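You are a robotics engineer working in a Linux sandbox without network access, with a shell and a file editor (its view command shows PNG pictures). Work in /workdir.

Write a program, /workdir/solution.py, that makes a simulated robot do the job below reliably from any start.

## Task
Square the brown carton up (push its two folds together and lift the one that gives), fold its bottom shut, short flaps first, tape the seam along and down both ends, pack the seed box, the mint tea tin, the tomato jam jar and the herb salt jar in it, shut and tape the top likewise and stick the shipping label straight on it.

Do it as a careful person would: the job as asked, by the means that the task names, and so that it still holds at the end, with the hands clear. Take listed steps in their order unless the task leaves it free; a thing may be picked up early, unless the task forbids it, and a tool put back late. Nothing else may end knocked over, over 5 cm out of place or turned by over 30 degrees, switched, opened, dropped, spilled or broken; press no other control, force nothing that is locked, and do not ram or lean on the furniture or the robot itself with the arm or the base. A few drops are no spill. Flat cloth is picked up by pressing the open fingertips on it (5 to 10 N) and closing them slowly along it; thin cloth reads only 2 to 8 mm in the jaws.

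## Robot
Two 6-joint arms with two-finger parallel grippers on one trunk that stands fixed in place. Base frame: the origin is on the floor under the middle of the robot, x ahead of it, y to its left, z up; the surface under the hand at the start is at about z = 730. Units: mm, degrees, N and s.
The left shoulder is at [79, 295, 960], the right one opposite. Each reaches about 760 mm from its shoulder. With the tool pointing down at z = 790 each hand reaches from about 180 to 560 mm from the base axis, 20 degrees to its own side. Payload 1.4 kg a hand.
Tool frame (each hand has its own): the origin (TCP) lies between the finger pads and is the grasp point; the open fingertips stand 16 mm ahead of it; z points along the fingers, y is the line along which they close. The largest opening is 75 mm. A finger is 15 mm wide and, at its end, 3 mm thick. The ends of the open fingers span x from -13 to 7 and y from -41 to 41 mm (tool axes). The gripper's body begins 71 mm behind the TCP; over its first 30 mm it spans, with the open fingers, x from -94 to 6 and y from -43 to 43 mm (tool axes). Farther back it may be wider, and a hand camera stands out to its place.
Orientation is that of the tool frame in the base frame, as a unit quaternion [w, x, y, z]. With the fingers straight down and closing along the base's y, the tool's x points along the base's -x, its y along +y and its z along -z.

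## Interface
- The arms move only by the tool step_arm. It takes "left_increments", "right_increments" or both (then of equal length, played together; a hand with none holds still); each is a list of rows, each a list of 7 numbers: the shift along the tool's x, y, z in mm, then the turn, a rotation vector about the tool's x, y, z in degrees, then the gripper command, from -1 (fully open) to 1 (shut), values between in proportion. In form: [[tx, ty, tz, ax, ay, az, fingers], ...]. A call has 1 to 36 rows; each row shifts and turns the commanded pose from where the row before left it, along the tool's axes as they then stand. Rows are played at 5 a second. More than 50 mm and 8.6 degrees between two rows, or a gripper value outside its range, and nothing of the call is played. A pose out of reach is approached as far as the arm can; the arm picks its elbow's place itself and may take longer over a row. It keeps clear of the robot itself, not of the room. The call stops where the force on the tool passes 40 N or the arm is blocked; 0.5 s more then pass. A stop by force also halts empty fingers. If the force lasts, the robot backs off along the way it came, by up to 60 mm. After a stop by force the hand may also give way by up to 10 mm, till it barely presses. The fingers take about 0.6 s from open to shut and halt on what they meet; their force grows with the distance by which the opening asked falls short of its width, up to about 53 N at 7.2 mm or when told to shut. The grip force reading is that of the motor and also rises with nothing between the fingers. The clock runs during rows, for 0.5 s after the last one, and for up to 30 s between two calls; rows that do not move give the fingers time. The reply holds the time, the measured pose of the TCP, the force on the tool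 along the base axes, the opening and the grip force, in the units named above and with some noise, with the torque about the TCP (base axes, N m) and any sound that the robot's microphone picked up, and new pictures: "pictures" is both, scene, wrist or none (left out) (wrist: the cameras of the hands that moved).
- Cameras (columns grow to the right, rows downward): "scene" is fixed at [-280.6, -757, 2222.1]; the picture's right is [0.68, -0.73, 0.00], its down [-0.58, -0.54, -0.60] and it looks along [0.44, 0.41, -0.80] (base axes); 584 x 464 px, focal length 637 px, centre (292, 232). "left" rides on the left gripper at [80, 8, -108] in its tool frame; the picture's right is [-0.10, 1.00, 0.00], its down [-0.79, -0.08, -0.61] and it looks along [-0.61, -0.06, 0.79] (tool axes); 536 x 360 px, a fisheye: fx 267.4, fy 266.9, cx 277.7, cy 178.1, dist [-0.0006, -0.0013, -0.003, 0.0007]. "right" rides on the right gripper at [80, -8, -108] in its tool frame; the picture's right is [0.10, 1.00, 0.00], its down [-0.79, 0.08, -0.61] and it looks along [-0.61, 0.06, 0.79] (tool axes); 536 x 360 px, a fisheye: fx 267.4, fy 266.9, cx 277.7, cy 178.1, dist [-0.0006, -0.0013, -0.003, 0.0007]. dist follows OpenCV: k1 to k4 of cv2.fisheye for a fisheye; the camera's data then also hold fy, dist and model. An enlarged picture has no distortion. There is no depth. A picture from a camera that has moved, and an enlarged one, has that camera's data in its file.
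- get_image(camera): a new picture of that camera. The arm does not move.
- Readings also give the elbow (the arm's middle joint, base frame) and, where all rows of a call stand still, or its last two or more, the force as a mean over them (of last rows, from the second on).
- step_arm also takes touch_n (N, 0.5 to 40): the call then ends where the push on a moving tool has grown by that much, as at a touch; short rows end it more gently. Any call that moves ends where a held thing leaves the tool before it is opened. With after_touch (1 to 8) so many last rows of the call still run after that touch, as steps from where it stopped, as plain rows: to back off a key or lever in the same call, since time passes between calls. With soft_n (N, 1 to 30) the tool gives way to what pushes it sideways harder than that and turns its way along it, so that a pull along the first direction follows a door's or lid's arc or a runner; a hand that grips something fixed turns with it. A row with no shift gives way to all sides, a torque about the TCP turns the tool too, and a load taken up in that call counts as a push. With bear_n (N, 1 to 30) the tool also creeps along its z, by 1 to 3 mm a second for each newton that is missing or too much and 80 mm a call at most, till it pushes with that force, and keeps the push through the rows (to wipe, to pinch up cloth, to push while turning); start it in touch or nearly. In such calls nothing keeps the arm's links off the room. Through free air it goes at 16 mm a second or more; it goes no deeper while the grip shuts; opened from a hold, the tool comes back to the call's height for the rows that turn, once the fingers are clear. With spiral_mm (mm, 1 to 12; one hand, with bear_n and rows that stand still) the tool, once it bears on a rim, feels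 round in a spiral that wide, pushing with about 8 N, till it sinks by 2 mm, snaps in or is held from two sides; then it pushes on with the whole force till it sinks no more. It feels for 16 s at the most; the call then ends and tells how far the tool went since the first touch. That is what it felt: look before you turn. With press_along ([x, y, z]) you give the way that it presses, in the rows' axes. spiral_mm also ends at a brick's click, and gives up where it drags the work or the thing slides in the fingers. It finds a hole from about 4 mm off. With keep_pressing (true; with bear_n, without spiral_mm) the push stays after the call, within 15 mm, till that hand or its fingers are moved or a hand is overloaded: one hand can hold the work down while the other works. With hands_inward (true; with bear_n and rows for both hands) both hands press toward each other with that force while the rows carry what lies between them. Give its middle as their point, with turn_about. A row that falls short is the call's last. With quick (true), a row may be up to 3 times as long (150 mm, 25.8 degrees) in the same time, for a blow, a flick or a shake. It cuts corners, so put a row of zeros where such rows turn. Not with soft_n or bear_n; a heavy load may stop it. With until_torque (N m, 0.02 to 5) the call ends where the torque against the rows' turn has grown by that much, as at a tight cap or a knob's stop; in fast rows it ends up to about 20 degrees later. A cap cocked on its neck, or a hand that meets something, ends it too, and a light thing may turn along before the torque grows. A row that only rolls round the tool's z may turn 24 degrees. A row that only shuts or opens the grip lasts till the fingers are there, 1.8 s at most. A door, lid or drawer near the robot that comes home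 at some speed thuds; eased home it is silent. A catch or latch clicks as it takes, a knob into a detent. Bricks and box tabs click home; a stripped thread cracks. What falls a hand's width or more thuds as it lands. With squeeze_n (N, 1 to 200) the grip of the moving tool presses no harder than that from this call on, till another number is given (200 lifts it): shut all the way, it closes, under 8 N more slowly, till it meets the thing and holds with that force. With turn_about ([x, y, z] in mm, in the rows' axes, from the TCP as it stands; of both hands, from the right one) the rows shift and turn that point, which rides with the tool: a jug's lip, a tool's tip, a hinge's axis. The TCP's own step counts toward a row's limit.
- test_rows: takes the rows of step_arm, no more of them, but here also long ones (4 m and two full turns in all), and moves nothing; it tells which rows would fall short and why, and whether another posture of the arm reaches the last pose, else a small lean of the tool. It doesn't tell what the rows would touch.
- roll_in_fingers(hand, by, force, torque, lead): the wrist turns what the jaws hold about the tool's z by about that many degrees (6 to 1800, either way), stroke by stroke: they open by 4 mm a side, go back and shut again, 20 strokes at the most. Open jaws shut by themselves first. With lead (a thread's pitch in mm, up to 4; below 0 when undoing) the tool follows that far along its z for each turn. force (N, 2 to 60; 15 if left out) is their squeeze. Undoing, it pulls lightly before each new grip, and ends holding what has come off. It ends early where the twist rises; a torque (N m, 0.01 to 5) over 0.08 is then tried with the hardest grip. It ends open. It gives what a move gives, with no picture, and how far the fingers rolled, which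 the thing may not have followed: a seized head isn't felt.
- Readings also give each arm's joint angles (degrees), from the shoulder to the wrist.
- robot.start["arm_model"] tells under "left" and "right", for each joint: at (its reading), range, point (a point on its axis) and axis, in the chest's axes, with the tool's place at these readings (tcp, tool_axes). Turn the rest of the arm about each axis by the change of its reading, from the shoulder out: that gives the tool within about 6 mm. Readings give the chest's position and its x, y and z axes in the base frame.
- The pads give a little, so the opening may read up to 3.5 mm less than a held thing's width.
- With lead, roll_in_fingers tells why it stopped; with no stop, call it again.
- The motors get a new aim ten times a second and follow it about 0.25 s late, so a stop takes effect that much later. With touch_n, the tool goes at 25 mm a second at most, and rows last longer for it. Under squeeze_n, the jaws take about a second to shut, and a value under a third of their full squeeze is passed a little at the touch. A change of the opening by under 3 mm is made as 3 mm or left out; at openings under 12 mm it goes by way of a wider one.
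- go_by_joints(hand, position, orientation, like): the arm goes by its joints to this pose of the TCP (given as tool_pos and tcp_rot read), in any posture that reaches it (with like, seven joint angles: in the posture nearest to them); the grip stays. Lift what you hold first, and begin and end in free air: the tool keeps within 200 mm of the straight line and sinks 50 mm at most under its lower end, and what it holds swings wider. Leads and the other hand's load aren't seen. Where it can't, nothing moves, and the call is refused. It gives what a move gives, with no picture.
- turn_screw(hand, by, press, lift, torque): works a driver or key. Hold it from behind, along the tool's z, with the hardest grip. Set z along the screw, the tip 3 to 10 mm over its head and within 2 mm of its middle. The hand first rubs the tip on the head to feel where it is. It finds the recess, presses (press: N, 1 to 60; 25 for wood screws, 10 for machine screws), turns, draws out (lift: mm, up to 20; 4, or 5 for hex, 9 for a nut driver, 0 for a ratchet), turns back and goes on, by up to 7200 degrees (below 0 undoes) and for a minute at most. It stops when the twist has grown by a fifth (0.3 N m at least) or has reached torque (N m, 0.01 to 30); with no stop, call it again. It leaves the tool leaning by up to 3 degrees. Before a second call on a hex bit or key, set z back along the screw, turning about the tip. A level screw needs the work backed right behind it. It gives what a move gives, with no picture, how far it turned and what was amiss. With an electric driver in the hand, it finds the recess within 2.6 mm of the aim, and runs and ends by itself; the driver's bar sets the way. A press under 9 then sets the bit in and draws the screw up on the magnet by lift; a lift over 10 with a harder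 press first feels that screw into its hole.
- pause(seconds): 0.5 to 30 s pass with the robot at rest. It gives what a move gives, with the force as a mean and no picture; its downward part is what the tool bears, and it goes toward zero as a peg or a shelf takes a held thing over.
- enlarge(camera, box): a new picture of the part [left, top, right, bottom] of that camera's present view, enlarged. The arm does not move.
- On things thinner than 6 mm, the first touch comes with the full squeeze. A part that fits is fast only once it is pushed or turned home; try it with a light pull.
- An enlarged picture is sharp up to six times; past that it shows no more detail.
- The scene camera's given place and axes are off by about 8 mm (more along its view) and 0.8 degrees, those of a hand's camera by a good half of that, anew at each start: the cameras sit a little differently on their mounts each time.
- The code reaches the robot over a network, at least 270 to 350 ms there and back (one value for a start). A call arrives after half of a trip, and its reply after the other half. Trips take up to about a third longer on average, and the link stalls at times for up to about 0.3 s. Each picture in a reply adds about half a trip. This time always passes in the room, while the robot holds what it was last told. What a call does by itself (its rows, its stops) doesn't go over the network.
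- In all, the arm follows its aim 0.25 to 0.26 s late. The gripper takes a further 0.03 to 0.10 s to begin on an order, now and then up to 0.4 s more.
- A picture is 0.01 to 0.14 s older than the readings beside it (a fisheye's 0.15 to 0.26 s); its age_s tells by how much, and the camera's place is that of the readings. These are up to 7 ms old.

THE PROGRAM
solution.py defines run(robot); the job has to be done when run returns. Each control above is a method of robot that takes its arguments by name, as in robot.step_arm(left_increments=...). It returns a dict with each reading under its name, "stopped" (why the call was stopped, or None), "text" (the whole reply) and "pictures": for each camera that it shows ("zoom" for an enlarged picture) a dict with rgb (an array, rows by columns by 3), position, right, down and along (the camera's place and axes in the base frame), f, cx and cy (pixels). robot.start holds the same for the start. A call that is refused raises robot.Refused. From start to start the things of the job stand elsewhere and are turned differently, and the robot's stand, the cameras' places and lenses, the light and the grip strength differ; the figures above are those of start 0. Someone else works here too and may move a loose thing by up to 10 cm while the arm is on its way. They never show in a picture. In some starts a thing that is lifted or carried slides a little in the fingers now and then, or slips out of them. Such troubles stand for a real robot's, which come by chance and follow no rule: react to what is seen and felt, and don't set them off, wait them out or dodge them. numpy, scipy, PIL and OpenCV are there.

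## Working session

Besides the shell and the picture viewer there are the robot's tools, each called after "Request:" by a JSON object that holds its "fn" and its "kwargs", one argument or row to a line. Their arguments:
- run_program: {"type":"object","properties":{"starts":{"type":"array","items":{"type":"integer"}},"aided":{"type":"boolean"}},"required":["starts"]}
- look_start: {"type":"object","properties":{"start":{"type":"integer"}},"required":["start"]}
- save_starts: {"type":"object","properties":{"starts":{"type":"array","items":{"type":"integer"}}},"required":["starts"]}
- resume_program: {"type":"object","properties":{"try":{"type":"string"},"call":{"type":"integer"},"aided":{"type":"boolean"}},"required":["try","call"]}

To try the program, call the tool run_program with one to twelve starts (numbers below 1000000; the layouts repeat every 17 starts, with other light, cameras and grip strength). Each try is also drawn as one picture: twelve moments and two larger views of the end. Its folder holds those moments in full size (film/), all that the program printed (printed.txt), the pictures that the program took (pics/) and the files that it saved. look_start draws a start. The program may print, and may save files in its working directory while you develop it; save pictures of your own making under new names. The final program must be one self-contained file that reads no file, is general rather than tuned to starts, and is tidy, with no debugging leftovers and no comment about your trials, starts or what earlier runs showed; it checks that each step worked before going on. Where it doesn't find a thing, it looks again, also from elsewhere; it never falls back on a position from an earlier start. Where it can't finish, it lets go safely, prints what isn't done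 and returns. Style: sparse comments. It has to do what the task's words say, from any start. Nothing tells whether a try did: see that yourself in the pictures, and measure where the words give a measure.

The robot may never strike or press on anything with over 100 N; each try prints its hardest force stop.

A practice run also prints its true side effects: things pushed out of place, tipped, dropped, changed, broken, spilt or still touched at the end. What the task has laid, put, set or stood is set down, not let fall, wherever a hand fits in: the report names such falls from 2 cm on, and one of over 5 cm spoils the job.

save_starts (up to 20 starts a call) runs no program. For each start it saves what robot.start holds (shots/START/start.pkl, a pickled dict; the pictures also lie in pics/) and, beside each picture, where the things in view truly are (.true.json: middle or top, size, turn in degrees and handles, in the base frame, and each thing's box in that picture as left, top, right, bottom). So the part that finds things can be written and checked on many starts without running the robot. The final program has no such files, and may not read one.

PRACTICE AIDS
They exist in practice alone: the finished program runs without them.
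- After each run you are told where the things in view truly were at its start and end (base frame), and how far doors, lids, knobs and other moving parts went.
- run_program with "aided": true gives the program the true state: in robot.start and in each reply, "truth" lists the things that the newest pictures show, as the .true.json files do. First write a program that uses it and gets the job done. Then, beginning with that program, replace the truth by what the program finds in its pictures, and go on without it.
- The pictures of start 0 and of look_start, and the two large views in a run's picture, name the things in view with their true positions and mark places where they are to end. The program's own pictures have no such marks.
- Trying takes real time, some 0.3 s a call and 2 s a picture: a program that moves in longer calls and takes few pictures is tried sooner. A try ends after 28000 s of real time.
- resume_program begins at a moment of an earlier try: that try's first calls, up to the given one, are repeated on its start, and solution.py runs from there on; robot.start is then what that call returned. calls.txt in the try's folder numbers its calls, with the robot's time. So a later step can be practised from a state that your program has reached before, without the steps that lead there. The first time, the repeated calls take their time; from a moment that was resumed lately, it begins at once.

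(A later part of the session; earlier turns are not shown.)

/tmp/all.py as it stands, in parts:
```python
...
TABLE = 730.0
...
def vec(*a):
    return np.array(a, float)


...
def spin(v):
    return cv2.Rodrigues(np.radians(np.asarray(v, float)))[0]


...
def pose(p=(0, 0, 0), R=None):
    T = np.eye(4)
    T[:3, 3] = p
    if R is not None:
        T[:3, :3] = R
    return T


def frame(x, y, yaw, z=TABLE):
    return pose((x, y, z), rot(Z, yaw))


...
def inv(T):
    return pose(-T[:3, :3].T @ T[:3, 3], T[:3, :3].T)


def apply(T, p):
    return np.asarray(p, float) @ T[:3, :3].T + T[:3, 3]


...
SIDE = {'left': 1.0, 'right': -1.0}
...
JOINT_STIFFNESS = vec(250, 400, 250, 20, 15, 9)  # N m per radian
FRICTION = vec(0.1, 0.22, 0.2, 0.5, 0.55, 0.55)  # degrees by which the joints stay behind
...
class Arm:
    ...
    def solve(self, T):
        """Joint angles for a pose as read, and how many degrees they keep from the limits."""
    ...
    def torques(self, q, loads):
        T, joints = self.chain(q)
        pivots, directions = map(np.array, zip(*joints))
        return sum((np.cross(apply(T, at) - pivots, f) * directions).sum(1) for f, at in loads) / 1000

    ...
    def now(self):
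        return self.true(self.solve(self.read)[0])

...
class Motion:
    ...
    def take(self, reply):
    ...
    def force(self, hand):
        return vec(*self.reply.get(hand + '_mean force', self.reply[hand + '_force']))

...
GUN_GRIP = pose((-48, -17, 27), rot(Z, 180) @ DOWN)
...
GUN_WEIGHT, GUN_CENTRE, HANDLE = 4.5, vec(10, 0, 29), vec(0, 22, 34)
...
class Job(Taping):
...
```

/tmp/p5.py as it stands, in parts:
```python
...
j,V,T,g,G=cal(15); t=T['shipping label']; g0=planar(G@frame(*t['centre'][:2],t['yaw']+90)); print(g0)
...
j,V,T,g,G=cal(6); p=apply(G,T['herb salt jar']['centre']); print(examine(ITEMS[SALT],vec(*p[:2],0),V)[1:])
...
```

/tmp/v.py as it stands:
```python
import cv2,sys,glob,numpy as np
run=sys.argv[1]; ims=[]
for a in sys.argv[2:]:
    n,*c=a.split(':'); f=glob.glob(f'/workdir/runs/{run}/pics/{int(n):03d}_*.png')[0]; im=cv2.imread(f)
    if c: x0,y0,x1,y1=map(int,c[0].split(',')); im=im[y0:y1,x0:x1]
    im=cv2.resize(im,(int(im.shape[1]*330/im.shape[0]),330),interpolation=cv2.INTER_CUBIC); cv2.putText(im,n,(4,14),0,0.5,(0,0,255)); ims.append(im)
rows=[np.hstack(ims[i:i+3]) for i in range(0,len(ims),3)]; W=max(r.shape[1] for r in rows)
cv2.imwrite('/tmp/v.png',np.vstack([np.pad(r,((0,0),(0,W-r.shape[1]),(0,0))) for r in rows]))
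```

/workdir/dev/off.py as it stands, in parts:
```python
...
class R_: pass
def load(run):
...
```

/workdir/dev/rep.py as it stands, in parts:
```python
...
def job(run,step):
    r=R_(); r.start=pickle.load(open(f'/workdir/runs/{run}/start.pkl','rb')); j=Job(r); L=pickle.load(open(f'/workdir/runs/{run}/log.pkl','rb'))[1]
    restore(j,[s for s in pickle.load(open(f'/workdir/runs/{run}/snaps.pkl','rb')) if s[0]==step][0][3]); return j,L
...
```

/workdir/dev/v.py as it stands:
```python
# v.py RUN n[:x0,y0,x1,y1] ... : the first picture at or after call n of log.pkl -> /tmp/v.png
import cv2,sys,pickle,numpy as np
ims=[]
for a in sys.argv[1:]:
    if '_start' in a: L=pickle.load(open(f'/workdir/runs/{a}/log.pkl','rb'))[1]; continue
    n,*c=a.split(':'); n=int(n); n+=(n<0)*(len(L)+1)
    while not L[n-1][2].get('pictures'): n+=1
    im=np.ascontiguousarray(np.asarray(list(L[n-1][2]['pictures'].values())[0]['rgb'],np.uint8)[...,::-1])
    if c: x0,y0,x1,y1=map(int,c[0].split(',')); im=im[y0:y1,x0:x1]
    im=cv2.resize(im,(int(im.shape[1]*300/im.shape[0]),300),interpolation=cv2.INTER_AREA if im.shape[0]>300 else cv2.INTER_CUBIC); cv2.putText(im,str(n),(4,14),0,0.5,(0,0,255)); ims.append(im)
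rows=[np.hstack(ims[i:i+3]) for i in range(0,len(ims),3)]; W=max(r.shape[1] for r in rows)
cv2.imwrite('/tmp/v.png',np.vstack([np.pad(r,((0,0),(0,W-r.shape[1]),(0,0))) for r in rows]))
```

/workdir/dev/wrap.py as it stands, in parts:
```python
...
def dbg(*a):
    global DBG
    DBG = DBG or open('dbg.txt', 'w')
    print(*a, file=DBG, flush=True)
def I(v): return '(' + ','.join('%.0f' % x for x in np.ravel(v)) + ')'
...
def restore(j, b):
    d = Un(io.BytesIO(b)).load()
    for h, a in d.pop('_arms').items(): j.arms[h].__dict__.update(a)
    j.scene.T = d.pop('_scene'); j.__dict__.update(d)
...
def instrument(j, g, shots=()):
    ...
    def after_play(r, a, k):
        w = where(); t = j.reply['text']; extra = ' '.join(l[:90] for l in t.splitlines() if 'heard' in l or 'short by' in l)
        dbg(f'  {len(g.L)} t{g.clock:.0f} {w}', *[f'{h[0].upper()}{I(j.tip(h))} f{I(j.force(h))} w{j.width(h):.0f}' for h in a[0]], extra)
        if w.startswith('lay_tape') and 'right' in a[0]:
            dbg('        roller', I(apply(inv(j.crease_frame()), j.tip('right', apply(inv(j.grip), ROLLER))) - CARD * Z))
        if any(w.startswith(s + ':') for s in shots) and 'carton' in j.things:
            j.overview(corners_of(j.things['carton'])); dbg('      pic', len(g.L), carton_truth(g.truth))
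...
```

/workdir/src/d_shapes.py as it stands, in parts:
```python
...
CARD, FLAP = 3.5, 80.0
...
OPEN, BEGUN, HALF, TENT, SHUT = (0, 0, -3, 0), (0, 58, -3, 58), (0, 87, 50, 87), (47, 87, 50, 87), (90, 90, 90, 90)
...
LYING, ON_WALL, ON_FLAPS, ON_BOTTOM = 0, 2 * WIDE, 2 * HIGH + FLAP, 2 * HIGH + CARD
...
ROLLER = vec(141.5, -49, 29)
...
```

```bash
cd /workdir; python3 dev/v.py 064_start8 272 422 419 064_start0 209 285 286; grep -A6 "^  20[5-9] " runs/064_start0/dbg.txt | grep "fit\|BOX" | head; sed -n 1,105p src/c_vision.py
```

```text
    fit (404,-150,34,91,90,90,90,90) q0.83 n98 [0.7 0.8 0.7 0.8 5.5 2.8 5.5 2.8] 1
    fit (404,-150,34,91,51,87,63,87) q0.83 n99 [0.7 0.8 0.7 0.8 5.2 2.8 5.1 2.8] 1
BOX (404,-150,34,91,51,87,63,87) true (396,-163,861) front(326,-205,861) yaw31 sq90 (90,2,90,0,90,0,90,1)
# ---------------------------------------------------------------- pictures

# Hue (degrees), saturation and brightness, once the table is made white.
COLOURS = {
    'plain': ((-180, 180), (0, 0.24), (0.33, 9)),
    'card': ((14, 44), (0.27, 1), (0.1, 9)),
    'yellow': ((36, 70), (0.3, 1), (0.2, 9)),
    'gold': ((32, 70), (0.25, 1), (0.12, 9)),
    'red': ((-25, 14), (0.4, 1), (0.1, 9)),
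    'green': ((58, 150), (0.25, 1), (0.1, 9)),
    'blue': ((-170, -110), (0.3, 1), (0.08, 9)),
    'tape': ((14, 42), (0.6, 1), (0.15, 9)),
    'dark': ((-180, 180), (0, 0.6), (0, 0.48)),
    'white': ((-180, 180), (0, 0.24), (0.62, 9)),
}


class View:
    """One picture with its camera; a hand's camera follows the calibration of its arm."""

    def __init__(self, picture, arm=None, robot_balls=(), correction=pose()):
        self.T = correction @ pose(picture['position'], axes(np.asarray(picture['along']), np.asarray(picture['right'])))
        self.f, self.centre = vec(picture['f'], picture.get('fy', picture['f'])), vec(picture['cx'], picture['cy']) - 0.5
        self.lens = np.r_[picture['dist'][::-1], 1] if picture.get('model') == 'fisheye' else None
        self.arm, self.rgb, self.maps = arm, np.asarray(picture['rgb'], np.float32), {}
        if arm:
            self.q = arm.solve(self.T @ inv(arm.mount))[0]
            self.sag = arm.sag(self.q)
            self.follow()
        self.seen = self.unhidden(robot_balls)
        self.balance()

    def follow(self):
        self.T = self.arm.true(self.q, self.sag) @ self.arm.camera

    def project(self, points):
        q = apply(inv(self.T), points)
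        if self.lens is None:
            return q[..., :2] / np.maximum(q[..., 2:], 1e-3) * self.f + self.centre
        r = np.maximum(np.linalg.norm(q[..., :2], axis=-1, keepdims=True), 1e-9)
        angle = np.minimum(np.arctan2(r, q[..., 2:]), 1.6)
        return q[..., :2] / r * angle * np.polyval(self.lens, angle ** 2) * self.f + self.centre

    def on_level(self, pixels, z):
        m = (pixels - self.centre) / self.f
        r = angle = np.maximum(np.linalg.norm(m, axis=-1, keepdims=True), 1e-9)
        if self.lens is None:
            angle = np.arctan(r)
        else:
            for _ in range(3):
                angle = r / np.polyval(self.lens, angle ** 2)
        ray = np.concatenate([m / r * np.sin(angle), np.cos(angle)], -1) @ self.T[:3, :3].T
        return self.T[:3, 3] + ray * (z - self.T[2, 3]) / np.minimum(ray[..., 2:], -1e-3)

    def unhidden(self, balls):
        height, width = self.rgb.shape[:2]
        seen = np.ones((height, width), np.float32)
        if self.lens is not None:
            v, u = np.mgrid[:height, :width]
            seen[(np.hypot(u - self.centre[0], v - self.centre[1]) > self.f[0] * 0.98)] = 0
        for ball in balls:
            away = np.linalg.norm(ball[:3] - self.T[:3, 3])
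            if away > 2 * ball[3] and (ball[:3] - self.T[:3, 3]) @ self.T[:3, 2] > 0.1 * away:
                radius = self.f[0] * np.arcsin(ball[3] / away) * 1.15 + 3
                cv2.circle(seen, self.project(ball[:3]).astype(int).tolist(), int(radius), 0, -1)
        if self.lens is None:
            for part in BODY:
                corners = part.corners()
                corners[:, 2] = corners[:, 2].clip(800, self.T[2, 3] - 300)
                cv2.fillConvexPoly(seen, cv2.convexHull(self.project(corners).clip(-2e4, 2e4).astype(np.int32)), 0)
        return seen

    def balance(self):
        v, u = np.mgrid[:self.rgb.shape[0]:4, :self.rgb.shape[1]:4]
        spot, colour = self.on_level(np.stack([u, v], -1), TABLE), self.rgb[::4, ::4]
        table = (abs(spot[..., 0] - 550) < 350) & (abs(spot[..., 1] + 150) < 550) & (self.seen[::4, ::4] > 0)
        colour = colour[table] if table.sum() > 200 else colour.reshape(-1, 3)
        least = colour.min(1)
        white = np.median(colour[least >= 0.85 * np.percentile(least, 97)], 0)
        self.image = cv2.GaussianBlur(self.rgb, (0, 0), 0.6) / np.maximum(white, 1)
        self.hsv = cv2.cvtColor(self.image.astype(np.float32), cv2.COLOR_RGB2HSV)
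        self.hsv[..., 0] = wrap(self.hsv[..., 0])

    def map(self, colour):
        """1 where the picture has one of the named colours."""
        if colour not in self.maps:
            found = [cv2.inRange(self.hsv, *map(tuple, np.transpose(COLOURS[c]).astype(float))) for c in colour.split()]
            self.maps[colour] = (np.max(found, 0) > 0) * self.seen
        return self.maps[colour]

    @staticmethod
    def sample(image, pixels):
        flat = pixels.reshape(-1, 2).astype(np.float32)
        padded = np.resize(flat, (len(flat) // 1000 + 1, 1000, 2))
        values = cv2.remap(image, padded, None, cv2.INTER_LINEAR).reshape(-1, *image.shape[2:])
        return values[:len(flat)].reshape(*pixels.shape[:-1], *image.shape[2:])

    def sees(self, points, image=None):
        near = self.arm is None or np.linalg.norm(points - self.T[:3, 3], axis=-1) < 620
        return self.sample(self.seen if image is None else image, self.project(points)) * near

    def shows(self, colour, points):
        return self.sees(points, self.map(colour)), self.sees(points)
```

View /tmp/v.png

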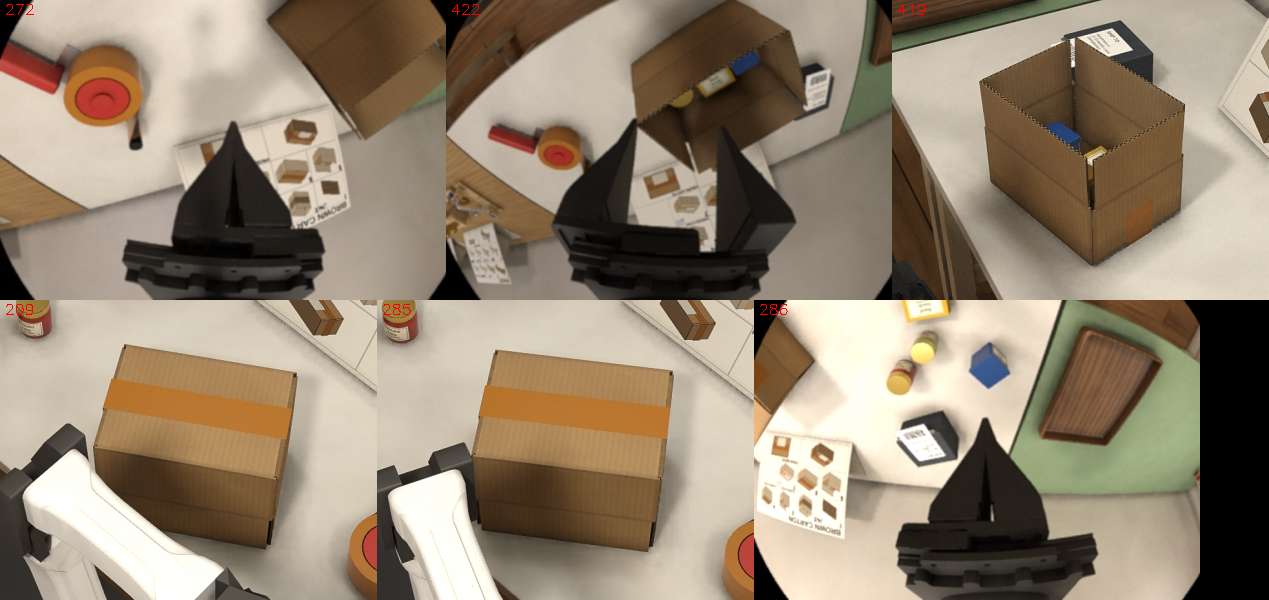

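```bash
cd /workdir; grep -A1 "lay_tape:19[567]" runs/064_start8/dbg.txt | sed 's/<[a-z_:<0-9]*//' | paste - - | cut -c1-150 | tail -22 | grep -v "^--" | head -30; python3 - <<'E'
import pickle
s,L=pickle.load(open(f'/workdir/runs/064_start8/log.pkl','rb'))
print([(i+1,k.get('camera')[0]) for i,(n,k,rep) in enumerate(L) if 240<=i+1<=424 and rep.get('pictures') and k.get('camera')!='scene'])
E
python3 dev/v.py 064_start8 268 316 346 376 407 420
```

```text
  223 t616 lay_tape:1950 L(398,-71,948) f(0,-0,5) w75 	  224 t620 lay_tape:1951 L(396,-70,913) f(-1,2,12) w40 
  225 t621 lay_tape:1952 R(629,-315,1000) f(0,0,-3) w22 	        roller (1,-143,-58)
  226 t624 lay_tape:1953 R(619,-300,1002) f(6,-6,-5) w22 	        roller (5,-125,-57)
  227 t627 lay_tape:1955 R(610,-291,1058) f(4,-3,-5) w22 heard: rip, rip	        roller (4,-126,-12)
  228 t633 lay_tape:1956 R(558,-230,1101) f(4,-1,-1) w22 	        roller (-5,-87,9)
  229 t638 lay_tape:1957 R(487,-146,1113) f(3,-0,2) w22 heard: rip, rip, rip	        roller (-4,-31,7)
  230 t641 lay_tape:1958 L(400,-72,968) f(-0,-0,-2) w40 	  231 t644 lay_tape:1959 L(438,-25,958) f(-0,-0,1) w0 
  232 t647 lay_tape:1960 L(438,-27,917) f(0,0,1) w0 	  233 t648 lay_tape:1961 L(440,-24,910) f(2,-2,6) w0 
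  234 t655 lay_tape:1962 R(324,53,1078) f(-0,-2,-0) w22 heard: rip, rip, rip, rip, rip	        roller (-3,94,9)
  235 t658 lay_tape:1965 R(300,84,1068) f(-0,-3,-4) w22 	        roller (-5,130,2)
  236 t661 lay_tape:1968 R(298,88,1052) f(-2,2,-2) w22 	        roller (-4,122,-5)
  237 t663 lay_tape:1969 R(298,87,1018) f(-2,2,-3) w22 	        roller (-6,121,-38)
  238 t665 lay_tape:1971 R(297,88,1006) f(-2,2,-2) w22 	        roller (-6,121,-49)
  239 t668 lay_tape:1973 R(323,57,1036) f(-3,5,-4) w22 heard: snap	        roller (-3,119,-47)
  240 t672 lay_tape:1976 R(344,29,1157) f(-0,-0,-8) w22 	        roller (-0,161,51)
  241 t677 lay_tape:1977 R(637,-328,1125) f(-4,3,-6) w22 L(440,-26,986) f(-1,0,-1) w0 	        roller (-0,-186,46)
[(252, 'l'), (268, 'l'), (270, 'r'), (272, 'r'), (282, 'l'), (291, 'l'), (294, 'l'), (296, 'l'), (298, 'l'), (313, 'l'), (316, 'r'), (329, 'l'), (343, 'l'), (346, 'r'), (359, 'l'), (373, 'l'), (376, 'r'), (390, 'l'), (404, 'l'), (407, 'r'), (420, 'l'), (422, 'r')]
```

View /tmp/v.png

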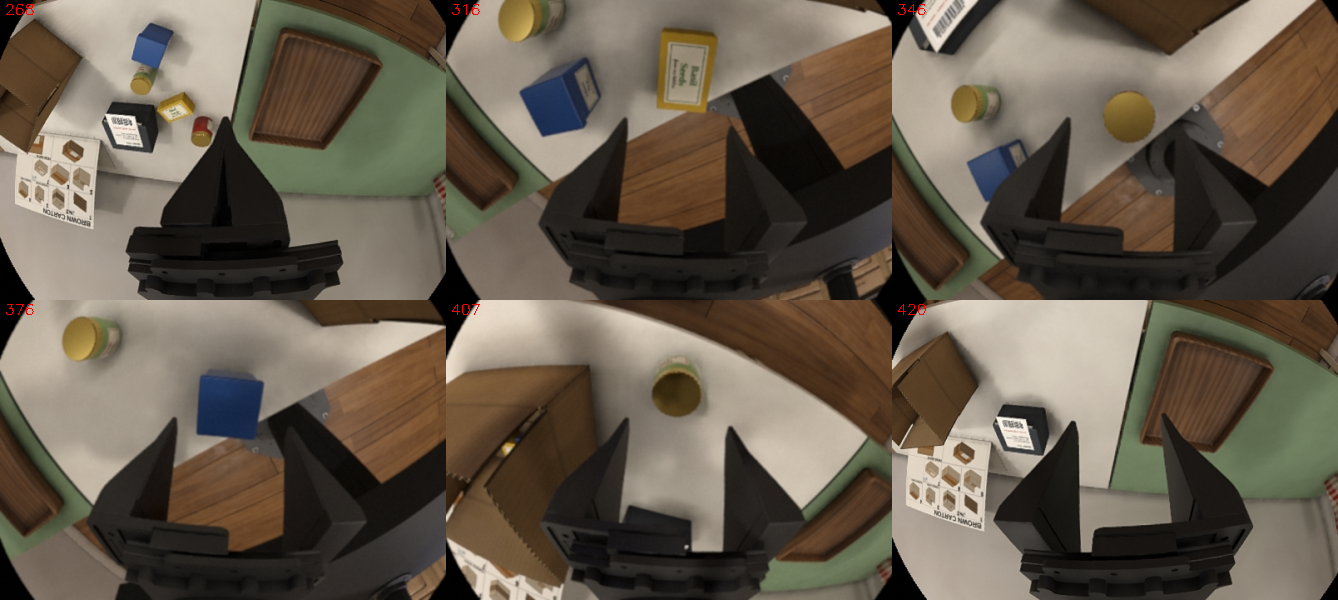

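```bash
cd /workdir; python3 dev/v.py 064_start8 268:0,10,160,170 420:0,20,160,180 252 346:240,0,480,120 064_start0 286:0,0,140,140 064_start8 359; python3 - <<'E'
import cv2,numpy as np
im=cv2.imread('/tmp/v.png'); cv2.imwrite('/tmp/v.png',(255*(im/255.)**0.6).astype(np.uint8))
E
```

```text
(no output)
```

View /tmp/v.png

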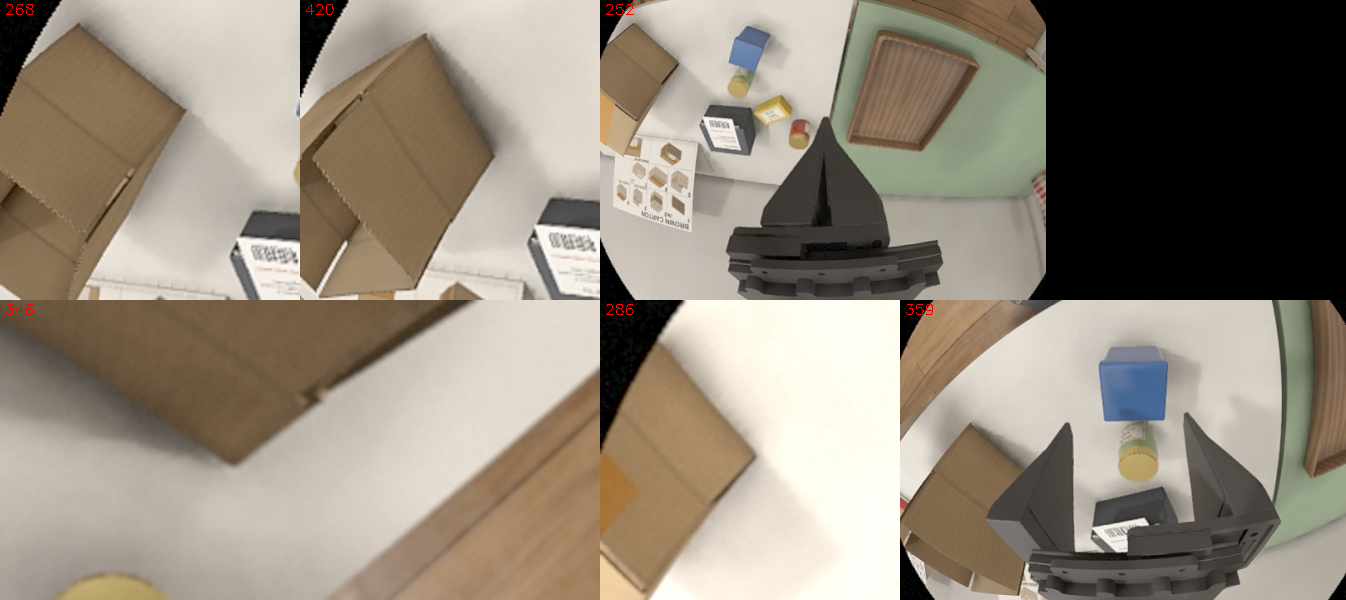

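```bash
cd /workdir
cat dev/rep.py; grep -l lay_tape runs/*/dbg.txt
```

```text
# offline access to a run: job(run, step) restores a snapshot; at(j, L, n) takes call n
__name__='x'
exec(open('/workdir/dev/off.py').read()); exec(open('/workdir/dev/wrap.py').read())
def job(run,step):
    r=R_(); r.start=pickle.load(open(f'/workdir/runs/{run}/start.pkl','rb')); j=Job(r); L=pickle.load(open(f'/workdir/runs/{run}/log.pkl','rb'))[1]
    restore(j,[s for s in pickle.load(open(f'/workdir/runs/{run}/snaps.pkl','rb')) if s[0]==step][0][3]); return j,L
def goto(j,L,n):
    for name,k,rep in L[:n]:
        if name=='step_arm':
            j.take(rep)
            for h in SIDE:
                if h+'_increments' in k: j.arms[h].opening=(1-k[h+'_increments'][-1][6])*37.5
def views_at(j,L,*ns):
    V=[]
    for n in ns:
        goto(j,L,n); (c,p),=L[n-1][2]['pictures'].items(); V.append(j.view('scene' if c=='zoom' else c,p))
    return V
runs/062_start15/dbg.txt
runs/062_start7/dbg.txt
runs/063_start13/dbg.txt
runs/064_start0/dbg.txt
runs/064_start8/dbg.txt
```

```bash
cd /workdir; cat > /tmp/tp.py <<'E'
exec(open('/workdir/dev/rep.py').read())
import re
def analyse(run,step=4):
    try: j,L=job(run,step)
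    except Exception as e:
        r=R_(); r.start,L=pickle.load(open(f'/workdir/runs/{run}/log.pkl','rb')); j=Job(r)
        b=[s for s in pickle.load(open(f'/workdir/runs/{run}/snaps.pkl','rb')) if s[0]==step][0][3]; restore(j,b)
    txt=open(f'/workdir/runs/{run}/dbg.txt').read().splitlines()
    calls={}; box=None
    for l in txt:
        if l.startswith('BOX'): box=[float(x) for x in l[5:l.index(')')].split(',')]
        m=re.match(r'  (\d+) t\d+ (lay_tape:\d+)',l)
        if m: calls[int(m[1])]=(m[2],box)
    j.take(j.robot.start); cmd={h:j.arms[h].read for h in SIDE}
    at_=apply(inv(GUN_GRIP),ROLLER); w=apply(inv(GUN_GRIP),GUN_CENTRE)
    print(run)
    for i,(n,k,rep) in enumerate(L,1):
        if n!='step_arm': continue
        j.take(rep)
        for h in SIDE:
            for row in k.get(h+'_increments',[]): cmd[h]=cmd[h]@pose(row[:3],spin(vec(*row[3:6])))
            if h+'_increments' in k and (rep['stopped'] or any(l.startswith(h) and 'short by' in l for l in rep['text'].splitlines())): cmd[h]=j.arms[h].read
        if i in calls and 'right_increments' in k:
            a=j.right; name,box=calls[i]; C=frame(*box[:3],TABLE+ON_FLAPS+CARD)
            qc,qr=a.solve(cmd['right'])[0],a.solve(a.read)[0]
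            tau=np.radians(qc-qr)*JOINT_STIFFNESS-a.torques(qr,[(GUN_WEIGHT*Z,w)])
            J=np.array([a.torques(qr,[(C[:3,k],at_)]) for k in range(3)]).T
            Wt=1/(np.radians(FRICTION)*JOINT_STIFFNESS)
            f=np.linalg.lstsq(J*Wt[:,None],tau*Wt,rcond=None)[0]
            G=inv(C)@a.now()@inv(GUN_GRIP)
            print(i,name[9:],'roller',I(apply(G,ROLLER)),'F',f.round(1),'axis',I(np.degrees(G[1:3,2])),'left',I(C[:3,:3].T@j.force('left')),*[l[7:].replace(', ',',') for l in rep['text'].splitlines() if l.startswith('heard')])
for r in sys.argv[1:]: analyse(r)
E
python3 /tmp/tp.py 064_start8 064_start0 063_start13 062_start7 062_start15 2>&1 | cut -c1-120 | awk '!/^(2[2-9][0-9]) .*roller \([-0-9]*,(-1[89][0-9]|1[56][0-9]),[345][0-9]\)/' | head -100
```

```text
064_start8
225 1952 roller (2,-143,-58) F [-0.3 -0.5 -0.8] axis (-0,-0) left (-0,2,11)
226 1953 roller (6,-125,-57) F [-2.5  5.1 -1.4] axis (0,-1) left (0,2,13)
227 1955 roller (4,-126,-12) F [-0.2  3.2 -4.1] axis (-0,-1) left (0,0,13) rip,rip
228 1956 roller (-5,-87,9) F [ 2.9  0.4 -7.9] axis (-1,1) left (-0,0,12)
229 1957 roller (-4,-31,7) F [ 12.   -0.5 -19.2] axis (0,1) left (-1,1,13) rip,rip,rip
234 1962 roller (-3,94,9) F [-5.1  3.8  1.2] axis (-0,1) left (1,-2,5) rip,rip,rip,rip,rip
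235 1965 roller (-5,130,2) F [ 1.5 -0.6  0.5] axis (-0,1) left (1,-1,6)
236 1968 roller (-4,122,-5) F [-0.  -2.4  0.5] axis (1,0) left (0,-2,5)
237 1969 roller (-6,121,-38) F [-0.5 -2.5  1.5] axis (1,1) left (0,-1,5)
238 1971 roller (-6,122,-49) F [ 1.2 -3.9  0. ] axis (1,1) left (0,-2,5)
239 1973 roller (-3,119,-47) F [ 3.2 -5.  -4. ] axis (0,0) left (0,-2,6) snap
064_start0
183 1952 roller (0,-148,-61) F [-0.2 -1.2  0.9] axis (0,0) left (-1,0,16)
184 1953 roller (-1,-120,-57) F [-1.5  3.   2.3] axis (-0,0) left (-0,1,16)
185 1955 roller (0,-122,-11) F [-0.7  1.7 -1.2] axis (-0,0) left (-1,1,14) rip
186 1956 roller (-3,-92,12) F [ 0.1  1.  -6.5] axis (-1,1) left (-1,0,15) snap,rip
187 1957 roller (-0,-40,9) F [-0.6  1.5 -9.3] axis (1,-0) left (-1,1,14) rip,rip
192 1962 roller (-1,86,10) F [-5.8  4.9  0.1] axis (1,0) left (1,-2,9) rip,rip,rip,rip,rip
193 1965 roller (-1,132,2) F [-2.1  1.5  1.2] axis (0,0) left (1,-1,9) rip
194 1968 roller (2,125,-14) F [-5.6  0.4  3.5] axis (1,-0) left (0,-2,8) rip
195 1969 roller (1,124,-44) F [-5.1 -0.7  3. ] axis (1,-0) left (1,-2,8) rip
196 1971 roller (1,123,-57) F [-5.9  0.1  3.8] axis (1,0) left (0,-2,8)
197 1973 roller (2,123,-54) F [-3.  -3.2 -1.5] axis (0,-0) left (1,-2,8) snap
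198 1976 roller (5,159,45) F [-7.7  1.7  4.5] axis (1,-1) left (1,-2,9)
199 1977 roller (-2,-190,47) F [ 0.2 -0.2  0.2] axis (0,-0) left (0,0,-2)
221 1952 roller (-1,-149,-60) F [ 2.4  0.6 -0.9] axis (0,0) left (1,6,23)
222 1953 roller (-0,-119,-56) F [-1.4  3.1  1.6] axis (-1,0) left (0,7,23)
223 1955 roller (0,-121,-11) F [-0.2  2.1 -1.8] axis (-0,0) left (1,7,23) rip
224 1956 roller (-4,-91,8) F [-1.2  0.4 -4.7] axis (-1,1) left (-0,6,23) snap,rip
225 1957 roller (-0,-38,6) F [-4.9  0.9 -4.7] axis (1,1) left (1,6,23) rip,rip
230 1962 roller (0,86,7) F [-9.1  7.1  3.5] axis (1,1) left (0,-1,8) rip,rip,rip,rip
231 1965 roller (1,131,-0) F [-5.6  4.2  4.2] axis (1,1) left (0,-1,8) rip
232 1968 roller (3,122,-15) F [-9.8  4.   6.9] axis (1,-0) left (0,-1,7)
233 1969 roller (2,121,-42) F [-8.4  2.5  6.2] axis (1,0) left (-1,-1,7) rip
234 1971 roller (2,121,-55) F [-8.5  2.5  6.1] axis (1,0) left (2,-3,9)
235 1973 roller (5,121,-55) F [-9.   0.1  3.7] axis (0,-0) left (-1,-1,7) snap
259 1952 roller (1,-148,-60) F [-0.7 -1.   0.8] axis (1,0) left (0,5,23)
260 1953 roller (0,-120,-57) F [-2.   3.1  2. ] axis (0,0) left (-0,6,24)
261 1955 roller (2,-122,-11) F [-3.   0.5  0.4] axis (0,0) left (-0,5,23) rip
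262 1956 roller (-2,-92,9) F [-5.9 -1.1 -0.6] axis (-0,1) left (-1,6,23)
263 1957 roller (1,-37,7) F [-13.7   0.4   3.6] axis (1,1) left (-0,6,23) snap,rip,rip
268 1962 roller (4,84,8) F [-15.3  11.3   6.9] axis (1,0) left (-2,3,9) rip,rip,rip,rip,rip
269 1965 roller (3,130,1) F [-10.8   8.    7.5] axis (2,-0) left (-1,2,8) rip
270 1968 roller (5,123,-16) F [-12.    5.5   8.5] axis (1,-0) left (-1,2,9) rip
271 1969 roller (4,121,-46) F [-11.6   4.7   8.3] axis (1,0) left (-2,1,8) rip
272 1971 roller (4,121,-58) F [-11.8   4.8   8. ] axis (2,-0) left (-1,1,8)
273 1973 roller (7,120,-55) F [-16.1   3.9  10.3] axis (1,-0) left (-1,-0,8) snap
063_start13
237 1833 roller (2,-151,-51) F [0.4 0.1 0. ] axis (-0,-0) left (-0,2,19)
238 1834 roller (1,-121,-47) F [-1.2  4.5 -0.4] axis (-1,-0) left (-1,2,19) rip
239 1836 roller (-7,-98,9) F [-0.9  0.5 -0.5] axis (-3,1) left (-1,2,18) rip
240 1837 roller (-8,-122,-3) F [-0.   0.  -1.7] axis (0,2) left (-1,2,18)
241 1838 roller (-5,-37,3) F [-5.4  1.2 -2.5] axis (0,1) left (-1,3,17) rip,rip
246 1843 roller (1,86,8) F [-1.3  0.1 -6.8] axis (0,-0) left (1,-2,9) rip,rip,rip,rip,rip
247 1846 roller (-1,129,-1) F [-0.3 -0.5 -2.6] axis (1,-0) left (1,-1,9) rip
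248 1849 roller (-0,123,-15) F [-0.6 -3.9 -2.1] axis (1,-0) left (1,-1,9)
249 1850 roller (1,122,-44) F [-2.2 -3.7 -1.2] axis (0,-0) left (1,-1,9) rip,rip
250 1852 roller (0,122,-58) F [-2.4 -3.7 -1.2] axis (1,-0) left (0,-1,9)
251 1854 roller (2,120,-57) F [-1.5 -4.1 -4.1] axis (0,-1) left (0,-2,9) snap
062_start7
171 1811 roller (-1,-147,-54) F [-1.7 -1.2  1.8] axis (-0,0) left (0,-2,14)
172 1812 roller (-0,-124,-56) F [-4.5  3.1  2.6] axis (-0,0) left (-0,-0,14)
173 1814 roller (2,-120,1) F [-5.2  2.3  0. ] axis (-0,-0) left (-0,1,13) rip,rip
174 1815 roller (-2,-112,7) F [-5.2 -2.  -2.6] axis (-1,1) left (-0,-1,12)
175 1816 roller (-1,-33,6) F [-11.2   0.2   1.2] axis (1,1) left (-0,-1,12) rip,rip
180 1821 roller (11,133,-6) F [-9.4  3.3  4. ] axis (-2,-1) left (-2,2,10) rip,rip,rip,rip,rip
181 1824 roller (8,141,-9) F [-7.9  3.3  4.5] axis (-2,0) left (-1,2,10)
182 1824 roller (8,147,-9) F [-6.7  2.7  3.4] axis (-2,-0) left (-1,2,10)
183 1824 roller (8,152,-9) F [-7.6  3.3  4.4] axis (-2,0) left (-2,2,10)
184 1824 roller (7,158,-11) F [-7.7  3.3  4.7] axis (-2,0) left (-2,2,10)
185 1824 roller (7,165,-10) F [-5.8  2.3  3. ] axis (-2,0) left (-2,2,10)
186 1824 roller (8,172,-10) F [-6.   2.4  3.1] axis (-2,0) left (-1,2,10)
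187 1824 roller (6,175,-10) F [-4.2  2.1  2.4] axis (-1,0) left (-1,2,10)
188 1824 roller (3,177,-11) F [-3.8  2.7  3.4] axis (-0,0) left (-1,0,9)
189 1827 roller (-3,124,-13) F [-4.   0.4  2. ] axis (2,1) left (-1,0,9)
190 1828 roller (-3,124,-49) F [-4.5 -0.5  2.1] axis (1,1) left (-1,1,10)
191 1830 roller (-2,123,-62) F [-5.1 -0.3  2.1] axis (1,1) left (-1,1,10)
192 1831 roller (-0,121,-58) F [-4.5 -2.2 -0.4] axis (1,0) left (-1,-1,9) snap
193 1832 roller (4,159,42) F [-2.3  0.6 -0.4] axis (1,-1) left (-1,2,10)
194 1833 roller (-0,-190,43) F [-3.1 -0.9  2.5] axis (1,0) left (-0,0,-1)
062_start15
169 1811 roller (-4,-153,-56) F [ 6.4  3.1 -3.8] axis (0,0) left (1,-1,17)
170 1812 roller (-3,-131,-56) F [ 4.7  8.2 -3.2] axis (0,0) left (0,1,16)
171 1814 roller (-1,-128,-0) F [ 4.2  7.2 -6.2] axis (-0,-1) left (0,-1,15) rip
172 1815 roller (-7,-115,8) F [ 10.7   1.7 -13.9] axis (-0,1) left (1,-0,14)
173 1816 roller (-6,-36,7) F [ 14.7   0.4 -20.3] axis (1,1) left (0,0,15)
178 1821 roller (2,131,-10) F [-4.   2.7  4.3] axis (-1,0) left (2,-2,-0) snap
179 1824 roller (-3,133,-10) F [0.1 2.  2.8] axis (1,0) left (3,-1,-0)
180 1824 roller (-7,135,-10) F [1.1 2.5 3.4] axis (2,0) left (3,-1,-0)
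181 1824 roller (-5,145,-9) F [2.9 0.7 1.4] axis (2,-0) left (2,-1,-0)
182 1824 roller (-5,150,-9) F [1.3 1.6 2.5] axis (2,-0) left (2,-1,-0)
183 1824 roller (-4,157,-9) F [1.5 1.3 2.2] axis (2,-1) left (2,-0,-0)
184 1824 roller (-1,167,-9) F [0.  1.6 2.6] axis (1,-0) left (2,-1,0)
185 1824 roller (-1,173,-9) F [1.9 0.5 1.1] axis (1,-0) left (2,-0,-0)
186 1824 roller (-1,179,-8) F [2.  0.3 0.8] axis (1,-0) left (2,-0,-0)
187 1827 roller (-7,119,-5) F [ 1.3 -2.6 -1.8] axis (1,1) left (1,-1,-0)
188 1828 roller (-16,104,-43) F [-2.6  3.7  4.3] axis (3,3) left (1,-2,-0)
189 1830 roller (-17,105,-55) F [0.2 1.  1.9] axis (3,3) left (1,-1,-0)
190 1831 roller (-18,93,-53) F [ 2.1 -0.6 -1.1] axis (4,3) left (1,-0,-0)
```

```bash
cd /workdir; sed -i 's/for k in range(3)\]).T/for k in (1,2)]).T/; s/,.axis.,I(np.degrees(G\[1:3,2\]))//' /tmp/tp.py; python3 /tmp/tp.py 064_start8 064_start0 063_start13 062_start7 062_start15 2>&1 | sed 's/roller //; s/left.*)//' | cut -c1-75 | grep -v "^18[2-7] 1824\|^2[2-7][0-9] 19.*XX" | awk 'NR<31 || NR>52' | pr -2 -t -w 150
```

```text
064_start8								   247 1846 (-1,129,-1) F [-0.6 -2.7]  rip
225 1952 (2,-143,-58) F [-0.4 -1. ]					   248 1849 (-0,123,-15) F [-4.3 -2.4]
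226 1953 (6,-125,-57) F [ 5.9 -2.6]					   249 1850 (1,122,-44) F [-5.1 -2.5]  rip,rip
227 1955 (4,-126,-12) F [ 3.2 -4.2]  rip,rip				   250 1852 (0,122,-58) F [-5.2 -2.7]
228 1956 (-5,-87,9) F [-0.1 -5.9]					   251 1854 (2,120,-57) F [-4.8 -5.2]  snap
229 1957 (-4,-31,7) F [-0.  -8.6]  rip,rip,rip				   252 1857 (4,159,41) F [ 0.4 -2.3]
234 1962 (-3,94,9) F [ 0.9 -2.3]  rip,rip,rip,rip,rip			   253 1858 (3,-192,51) F [ 0.7 -1.9]
235 1965 (-5,130,2) F [0.2 1.5]						   062_start7
236 1968 (-4,122,-5) F [-2.4  0.5]					   171 1811 (-1,-147,-54) F [-0.6  0.9]
237 1969 (-6,121,-38) F [-2.8  1.2]					   172 1812 (-0,-124,-56) F [5.	 0.2]
238 1971 (-6,122,-49) F [-3.1  0.8]					   173 1814 (2,-120,1) F [ 4.3 -2.9]  rip,rip
239 1973 (-3,119,-47) F [-3.4 -1.6]  snap				   174 1815 (-2,-112,7) F [-1.	-6.1]
240 1976 (-1,161,51) F [ 0.6 -0.2]					   175 1816 (-1,-33,6) F [ 0.3 -8. ]  rip,rip
241 1977 (1,-186,46) F [ 0.6 -3.1]					   180 1821 (11,133,-6) F [-0.1 -1.8]  rip,rip,rip,rip,rip
064_start0								   181 1824 (8,141,-9) F [ 0.4 -0.4]
183 1952 (0,-148,-61) F [-1.1  0.8]					   188 1824 (3,177,-11) F [1.3 1.2]
184 1953 (-1,-120,-57) F [3.7 1.6]					   189 1827 (-3,124,-13) F [-1.7 -0.3]
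185 1955 (0,-122,-11) F [ 2.  -1.6]  rip				   190 1828 (-3,124,-49) F [-2.9 -0.6]
186 1956 (-3,-92,12) F [ 0.9 -6.4]  snap,rip				   191 1830 (-2,123,-62) F [-3.	 -0.8]
187 1957 (-0,-40,9) F [ 1.5 -9.9]  rip,rip				   192 1831 (-0,121,-58) F [-3.8 -3.5]	snap
192 1962 (-1,86,10) F [ 1.4 -4.1]  rip,rip,rip,rip,rip			   193 1832 (4,159,42) F [ 0.4 -2. ]
193 1965 (-1,132,2) F [ 0.4 -0.1]  rip					   194 1833 (-0,-190,43) F [-0.1  0.9]
194 1968 (2,125,-14) F [-3.  -0.1]  rip					   062_start15
195 1969 (1,124,-44) F [-3.8 -0.2]  rip					   169 1811 (-4,-153,-56) F [ 1.  -0.9]
196 1971 (1,123,-57) F [-3.5  0.1]					   170 1812 (-3,-131,-56) F [ 6.5 -0.8]
197 1973 (2,123,-54) F [-4.5 -3.8]  snap				   171 1814 (-1,-128,-0) F [ 5.8 -4. ]	rip
198 1976 (5,159,45) F [ 0.9 -2.4]					   172 1815 (-7,-115,8) F [-0.3 -6.8]
199 1977 (-2,-190,47) F [-0.3  0.3]					   173 1816 (-6,-36,7) F [ 0.8 -6.9]
221 1952 (-1,-149,-60) F [-0.4	0.2]					   178 1821 (2,131,-10) F [0.8 1.5]  snap
222 1953 (-0,-119,-56) F [3.8 1. ]					   179 1824 (-3,133,-10) F [2.1 2.9]
274 1976 (8,158,43) F [ 0.8 -2.9]					   180 1824 (-7,135,-10) F [3.1 4.1]
275 1977 (0,-190,45) F [-0.1 -0.1]					   181 1824 (-5,145,-9) F [2.2 3.3]
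063_start13								   187 1827 (-7,119,-5) F [-1.8 -1. ]
237 1833 (2,-151,-51) F [-0.1  0.2]					   188 1828 (-16,104,-43) F [1.9 2.7]
238 1834 (1,-121,-47) F [ 5. -1.]  rip					   189 1830 (-17,105,-55) F [1.1 2. ]
239 1836 (-7,-98,9) F [ 0.8 -0.9]  rip					   190 1831 (-18,93,-53) F [0.7 0.5]
240 1837 (-8,-122,-3) F [ 0.  -1.8]					   191 1832 (-0,152,43) F [ 1.1 -0.1]
241 1838 (-5,-37,3) F [ 1.  -7.3]  rip,rip				   192 1833 (-7,-195,45) F [0.8 1. ]
246 1843 (1,86,8) F [-0.7 -7.6]	 rip,rip,rip,rip,rip
```

```bash
cd /workdir; python3 dev/v.py 064_start0 209:400,80,500,260 285:400,80,500,260 209:130,80,230,260 064_start8 419:330,270,440,400 249; ls runs/064_start0/film runs/064_start0/pics | head -40 | tr '\n' ' '; grep -n "tape\|Tape" start0/pics/*.json | head -3
```

```text
runs/064_start0/film: 00_0s.png 01_32s.png 02_65s.png 03_89s.png 04_150s.png 05_195s.png 06_293s.png 07_372s.png 08_463s.png 09_578s.png 10_719s.png 11_868s.png  runs/064_start0/pics: 000_left.json 000_left.png 000_right.json 000_right.png 000_scene.json 000_scene.png 004_right.json 004_right.png 006_right.json 006_right.png 009_right.json 009_right.png 012_right.json 012_right.png 014_right.json 014_right.png 017_right.json 017_right.png 019_right.json 019_right.png 024_left.json 024_left.png 026_left.json 026_left.png 029_left.json 
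```

View /tmp/v.png

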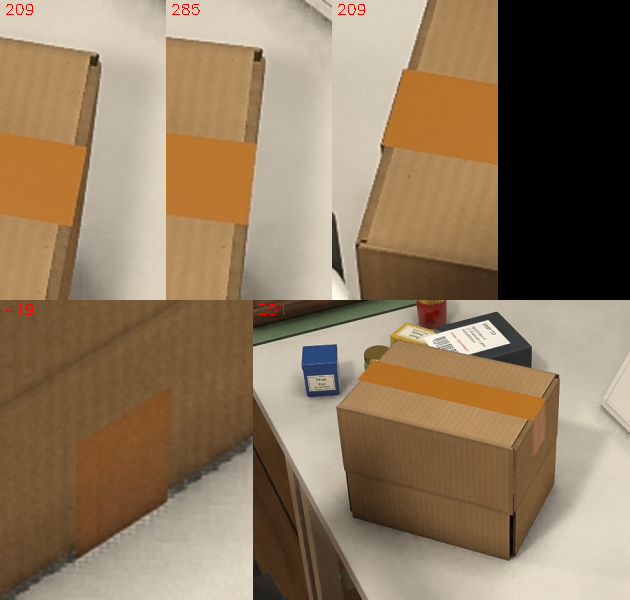

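```bash
cd /workdir; cat > /tmp/tc.py <<'E'
exec(open('/workdir/dev/rep.py').read())
for run,box,ns in (('064_start8',(443,-118,39),(225,226,229,234,235,237,240)),('064_start0',(395,-151,33),(183,184,187,192,193,195,198))):
    j,L=job(run,4); a=j.right; C=frame(*box,TABLE+ON_FLAPS); at_=apply(inv(GUN_GRIP),ROLLER); w=apply(inv(GUN_GRIP),GUN_CENTRE)
    j.take(j.robot.start); cmd=a.read; print(run)
    for i,(n,k,rep) in enumerate(L,1):
        if n!='step_arm': continue
        j.take(rep)
        for row in k.get('right_increments',[]): cmd=cmd@pose(row[:3],spin(vec(*row[3:6])))
        if 'right_increments' in k and rep['stopped']: cmd=a.read
        if i in ns:
            qc,qr=a.solve(cmd)[0],a.solve(a.read)[0]
            J=np.array([a.torques(qr,[(C[:3,k],at_)]) for k in range(3)]).T
            M=1000*J.T@(J/JOINT_STIFFNESS[:,None])
            print(i,'q',I(qr),'dq-w',(qc-qr-np.degrees(a.torques(qr,[(GUN_WEIGHT*Z,w)])/JOINT_STIFFNESS)).round(1),'w',np.degrees(a.torques(qr,[(GUN_WEIGHT*Z,w)])/JOINT_STIFFNESS).round(1)[3:],'C yy yz zz xy xz',M[[1,1,2,0,0],[1,2,2,1,2]].round(1))
E
python3 /tmp/tc.py
```

```text
064_start8
225 q (-18,37,98,-45,33,28) dq-w [-0.1 -0.2  0.2  0.1  0.3 -1.3] w [-1.8 -0.   0.9] C yy yz zz xy xz [ 8.2  2.2  3.  -2.   0.5]
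226 q (-17,34,103,-49,35,29) dq-w [ 0.4 -1.   0.6  4.6 -3.9  4.8] w [-1.8  0.1  0.9] C yy yz zz xy xz [ 8.1  2.1  3.  -2.1  0.6]
229 q (9,-11,128,-26,61,-7) dq-w [ 0.8  0.1  1.   5.4  1.  -1.3] w [-3.  -0.  -0.8] C yy yz zz xy xz [ 9.5 -1.5  3.6 -1.   2.7]
234 q (68,-8,137,-38,119,-47) dq-w [ 0.6  2.1  0.9 -0.4  1.3  2.7] w [-2.3  0.  -2.5] C yy yz zz xy xz [ 6.6 -2.2  4.4  2.5  1.5]
235 q (74,-2,133,-39,126,-48) dq-w [ 0.1  1.3  0.9 -2.7  0.5 -1.4] w [-2.   0.1 -2.5] C yy yz zz xy xz [ 6.7 -2.3  4.   2.6  1.2]
237 q (76,7,138,-55,129,-53) dq-w [-0.1  2.1  0.7 -1.7  2.8 -4.4] w [-1.9  0.  -2.6] C yy yz zz xy xz [ 6.  -2.4  4.2  2.8  0.9]
240 q (58,-18,124,-17,110,-16) dq-w [ 0.6  0.7  1.4 -1.5  0.  -0. ] w [-2.8 -0.  -1.3] C yy yz zz xy xz [8.8 0.1 3.8 1.3 2.8]
064_start0
183 q (-30,27,116,-48,30,35) dq-w [-0.1 -0.2  0.7 -1.5  0.5 -0.1] w [-1.4 -0.2  1.5] C yy yz zz xy xz [ 6.9  2.9  3.7 -2.   0.3]
184 q (-28,24,121,-50,31,36) dq-w [ 0.2 -0.3  0.6  1.4 -2.9  5.5] w [-1.4 -0.2  1.5] C yy yz zz xy xz [ 6.7  2.9  3.8 -2.1  0.3]
187 q (3,-26,139,-19,64,-2) dq-w [ 0.4 -0.1  0.7  6.6  0.5  0.3] w [-2.9 -0.1 -0.5] C yy yz zz xy xz [ 9.2 -0.6  3.1 -1.1  2.6]
192 q (72,-9,141,-37,133,-43) dq-w [0.5 0.1 0.3 0.8 0.2 5.4] w [-1.7  0.2 -2.4] C yy yz zz xy xz [ 6.9 -2.3  3.3  2.8  0.8]
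193 q (79,-1,136,-40,139,-43) dq-w [ 0.2 -0.  -0.1  0.1  0.3  0.6] w [-1.5  0.2 -2.4] C yy yz zz xy xz [ 7.2 -2.4  3.1  2.7  0.5]
195 q (79,9,141,-57,140,-46) dq-w [ 0.1 -0.1  0.6  2.1  3.  -4.3] w [-1.4  0.2 -2.5] C yy yz zz xy xz [ 6.8 -2.5  3.2  2.8  0.4]
198 q (63,-23,130,-14,124,-10) dq-w [ 0.3 -0.6  0.2  1.4 -0.8  1.1] w [-2.4  0.1 -1.1] C yy yz zz xy xz [9.2 0.9 3.  1.9 2.4]
```

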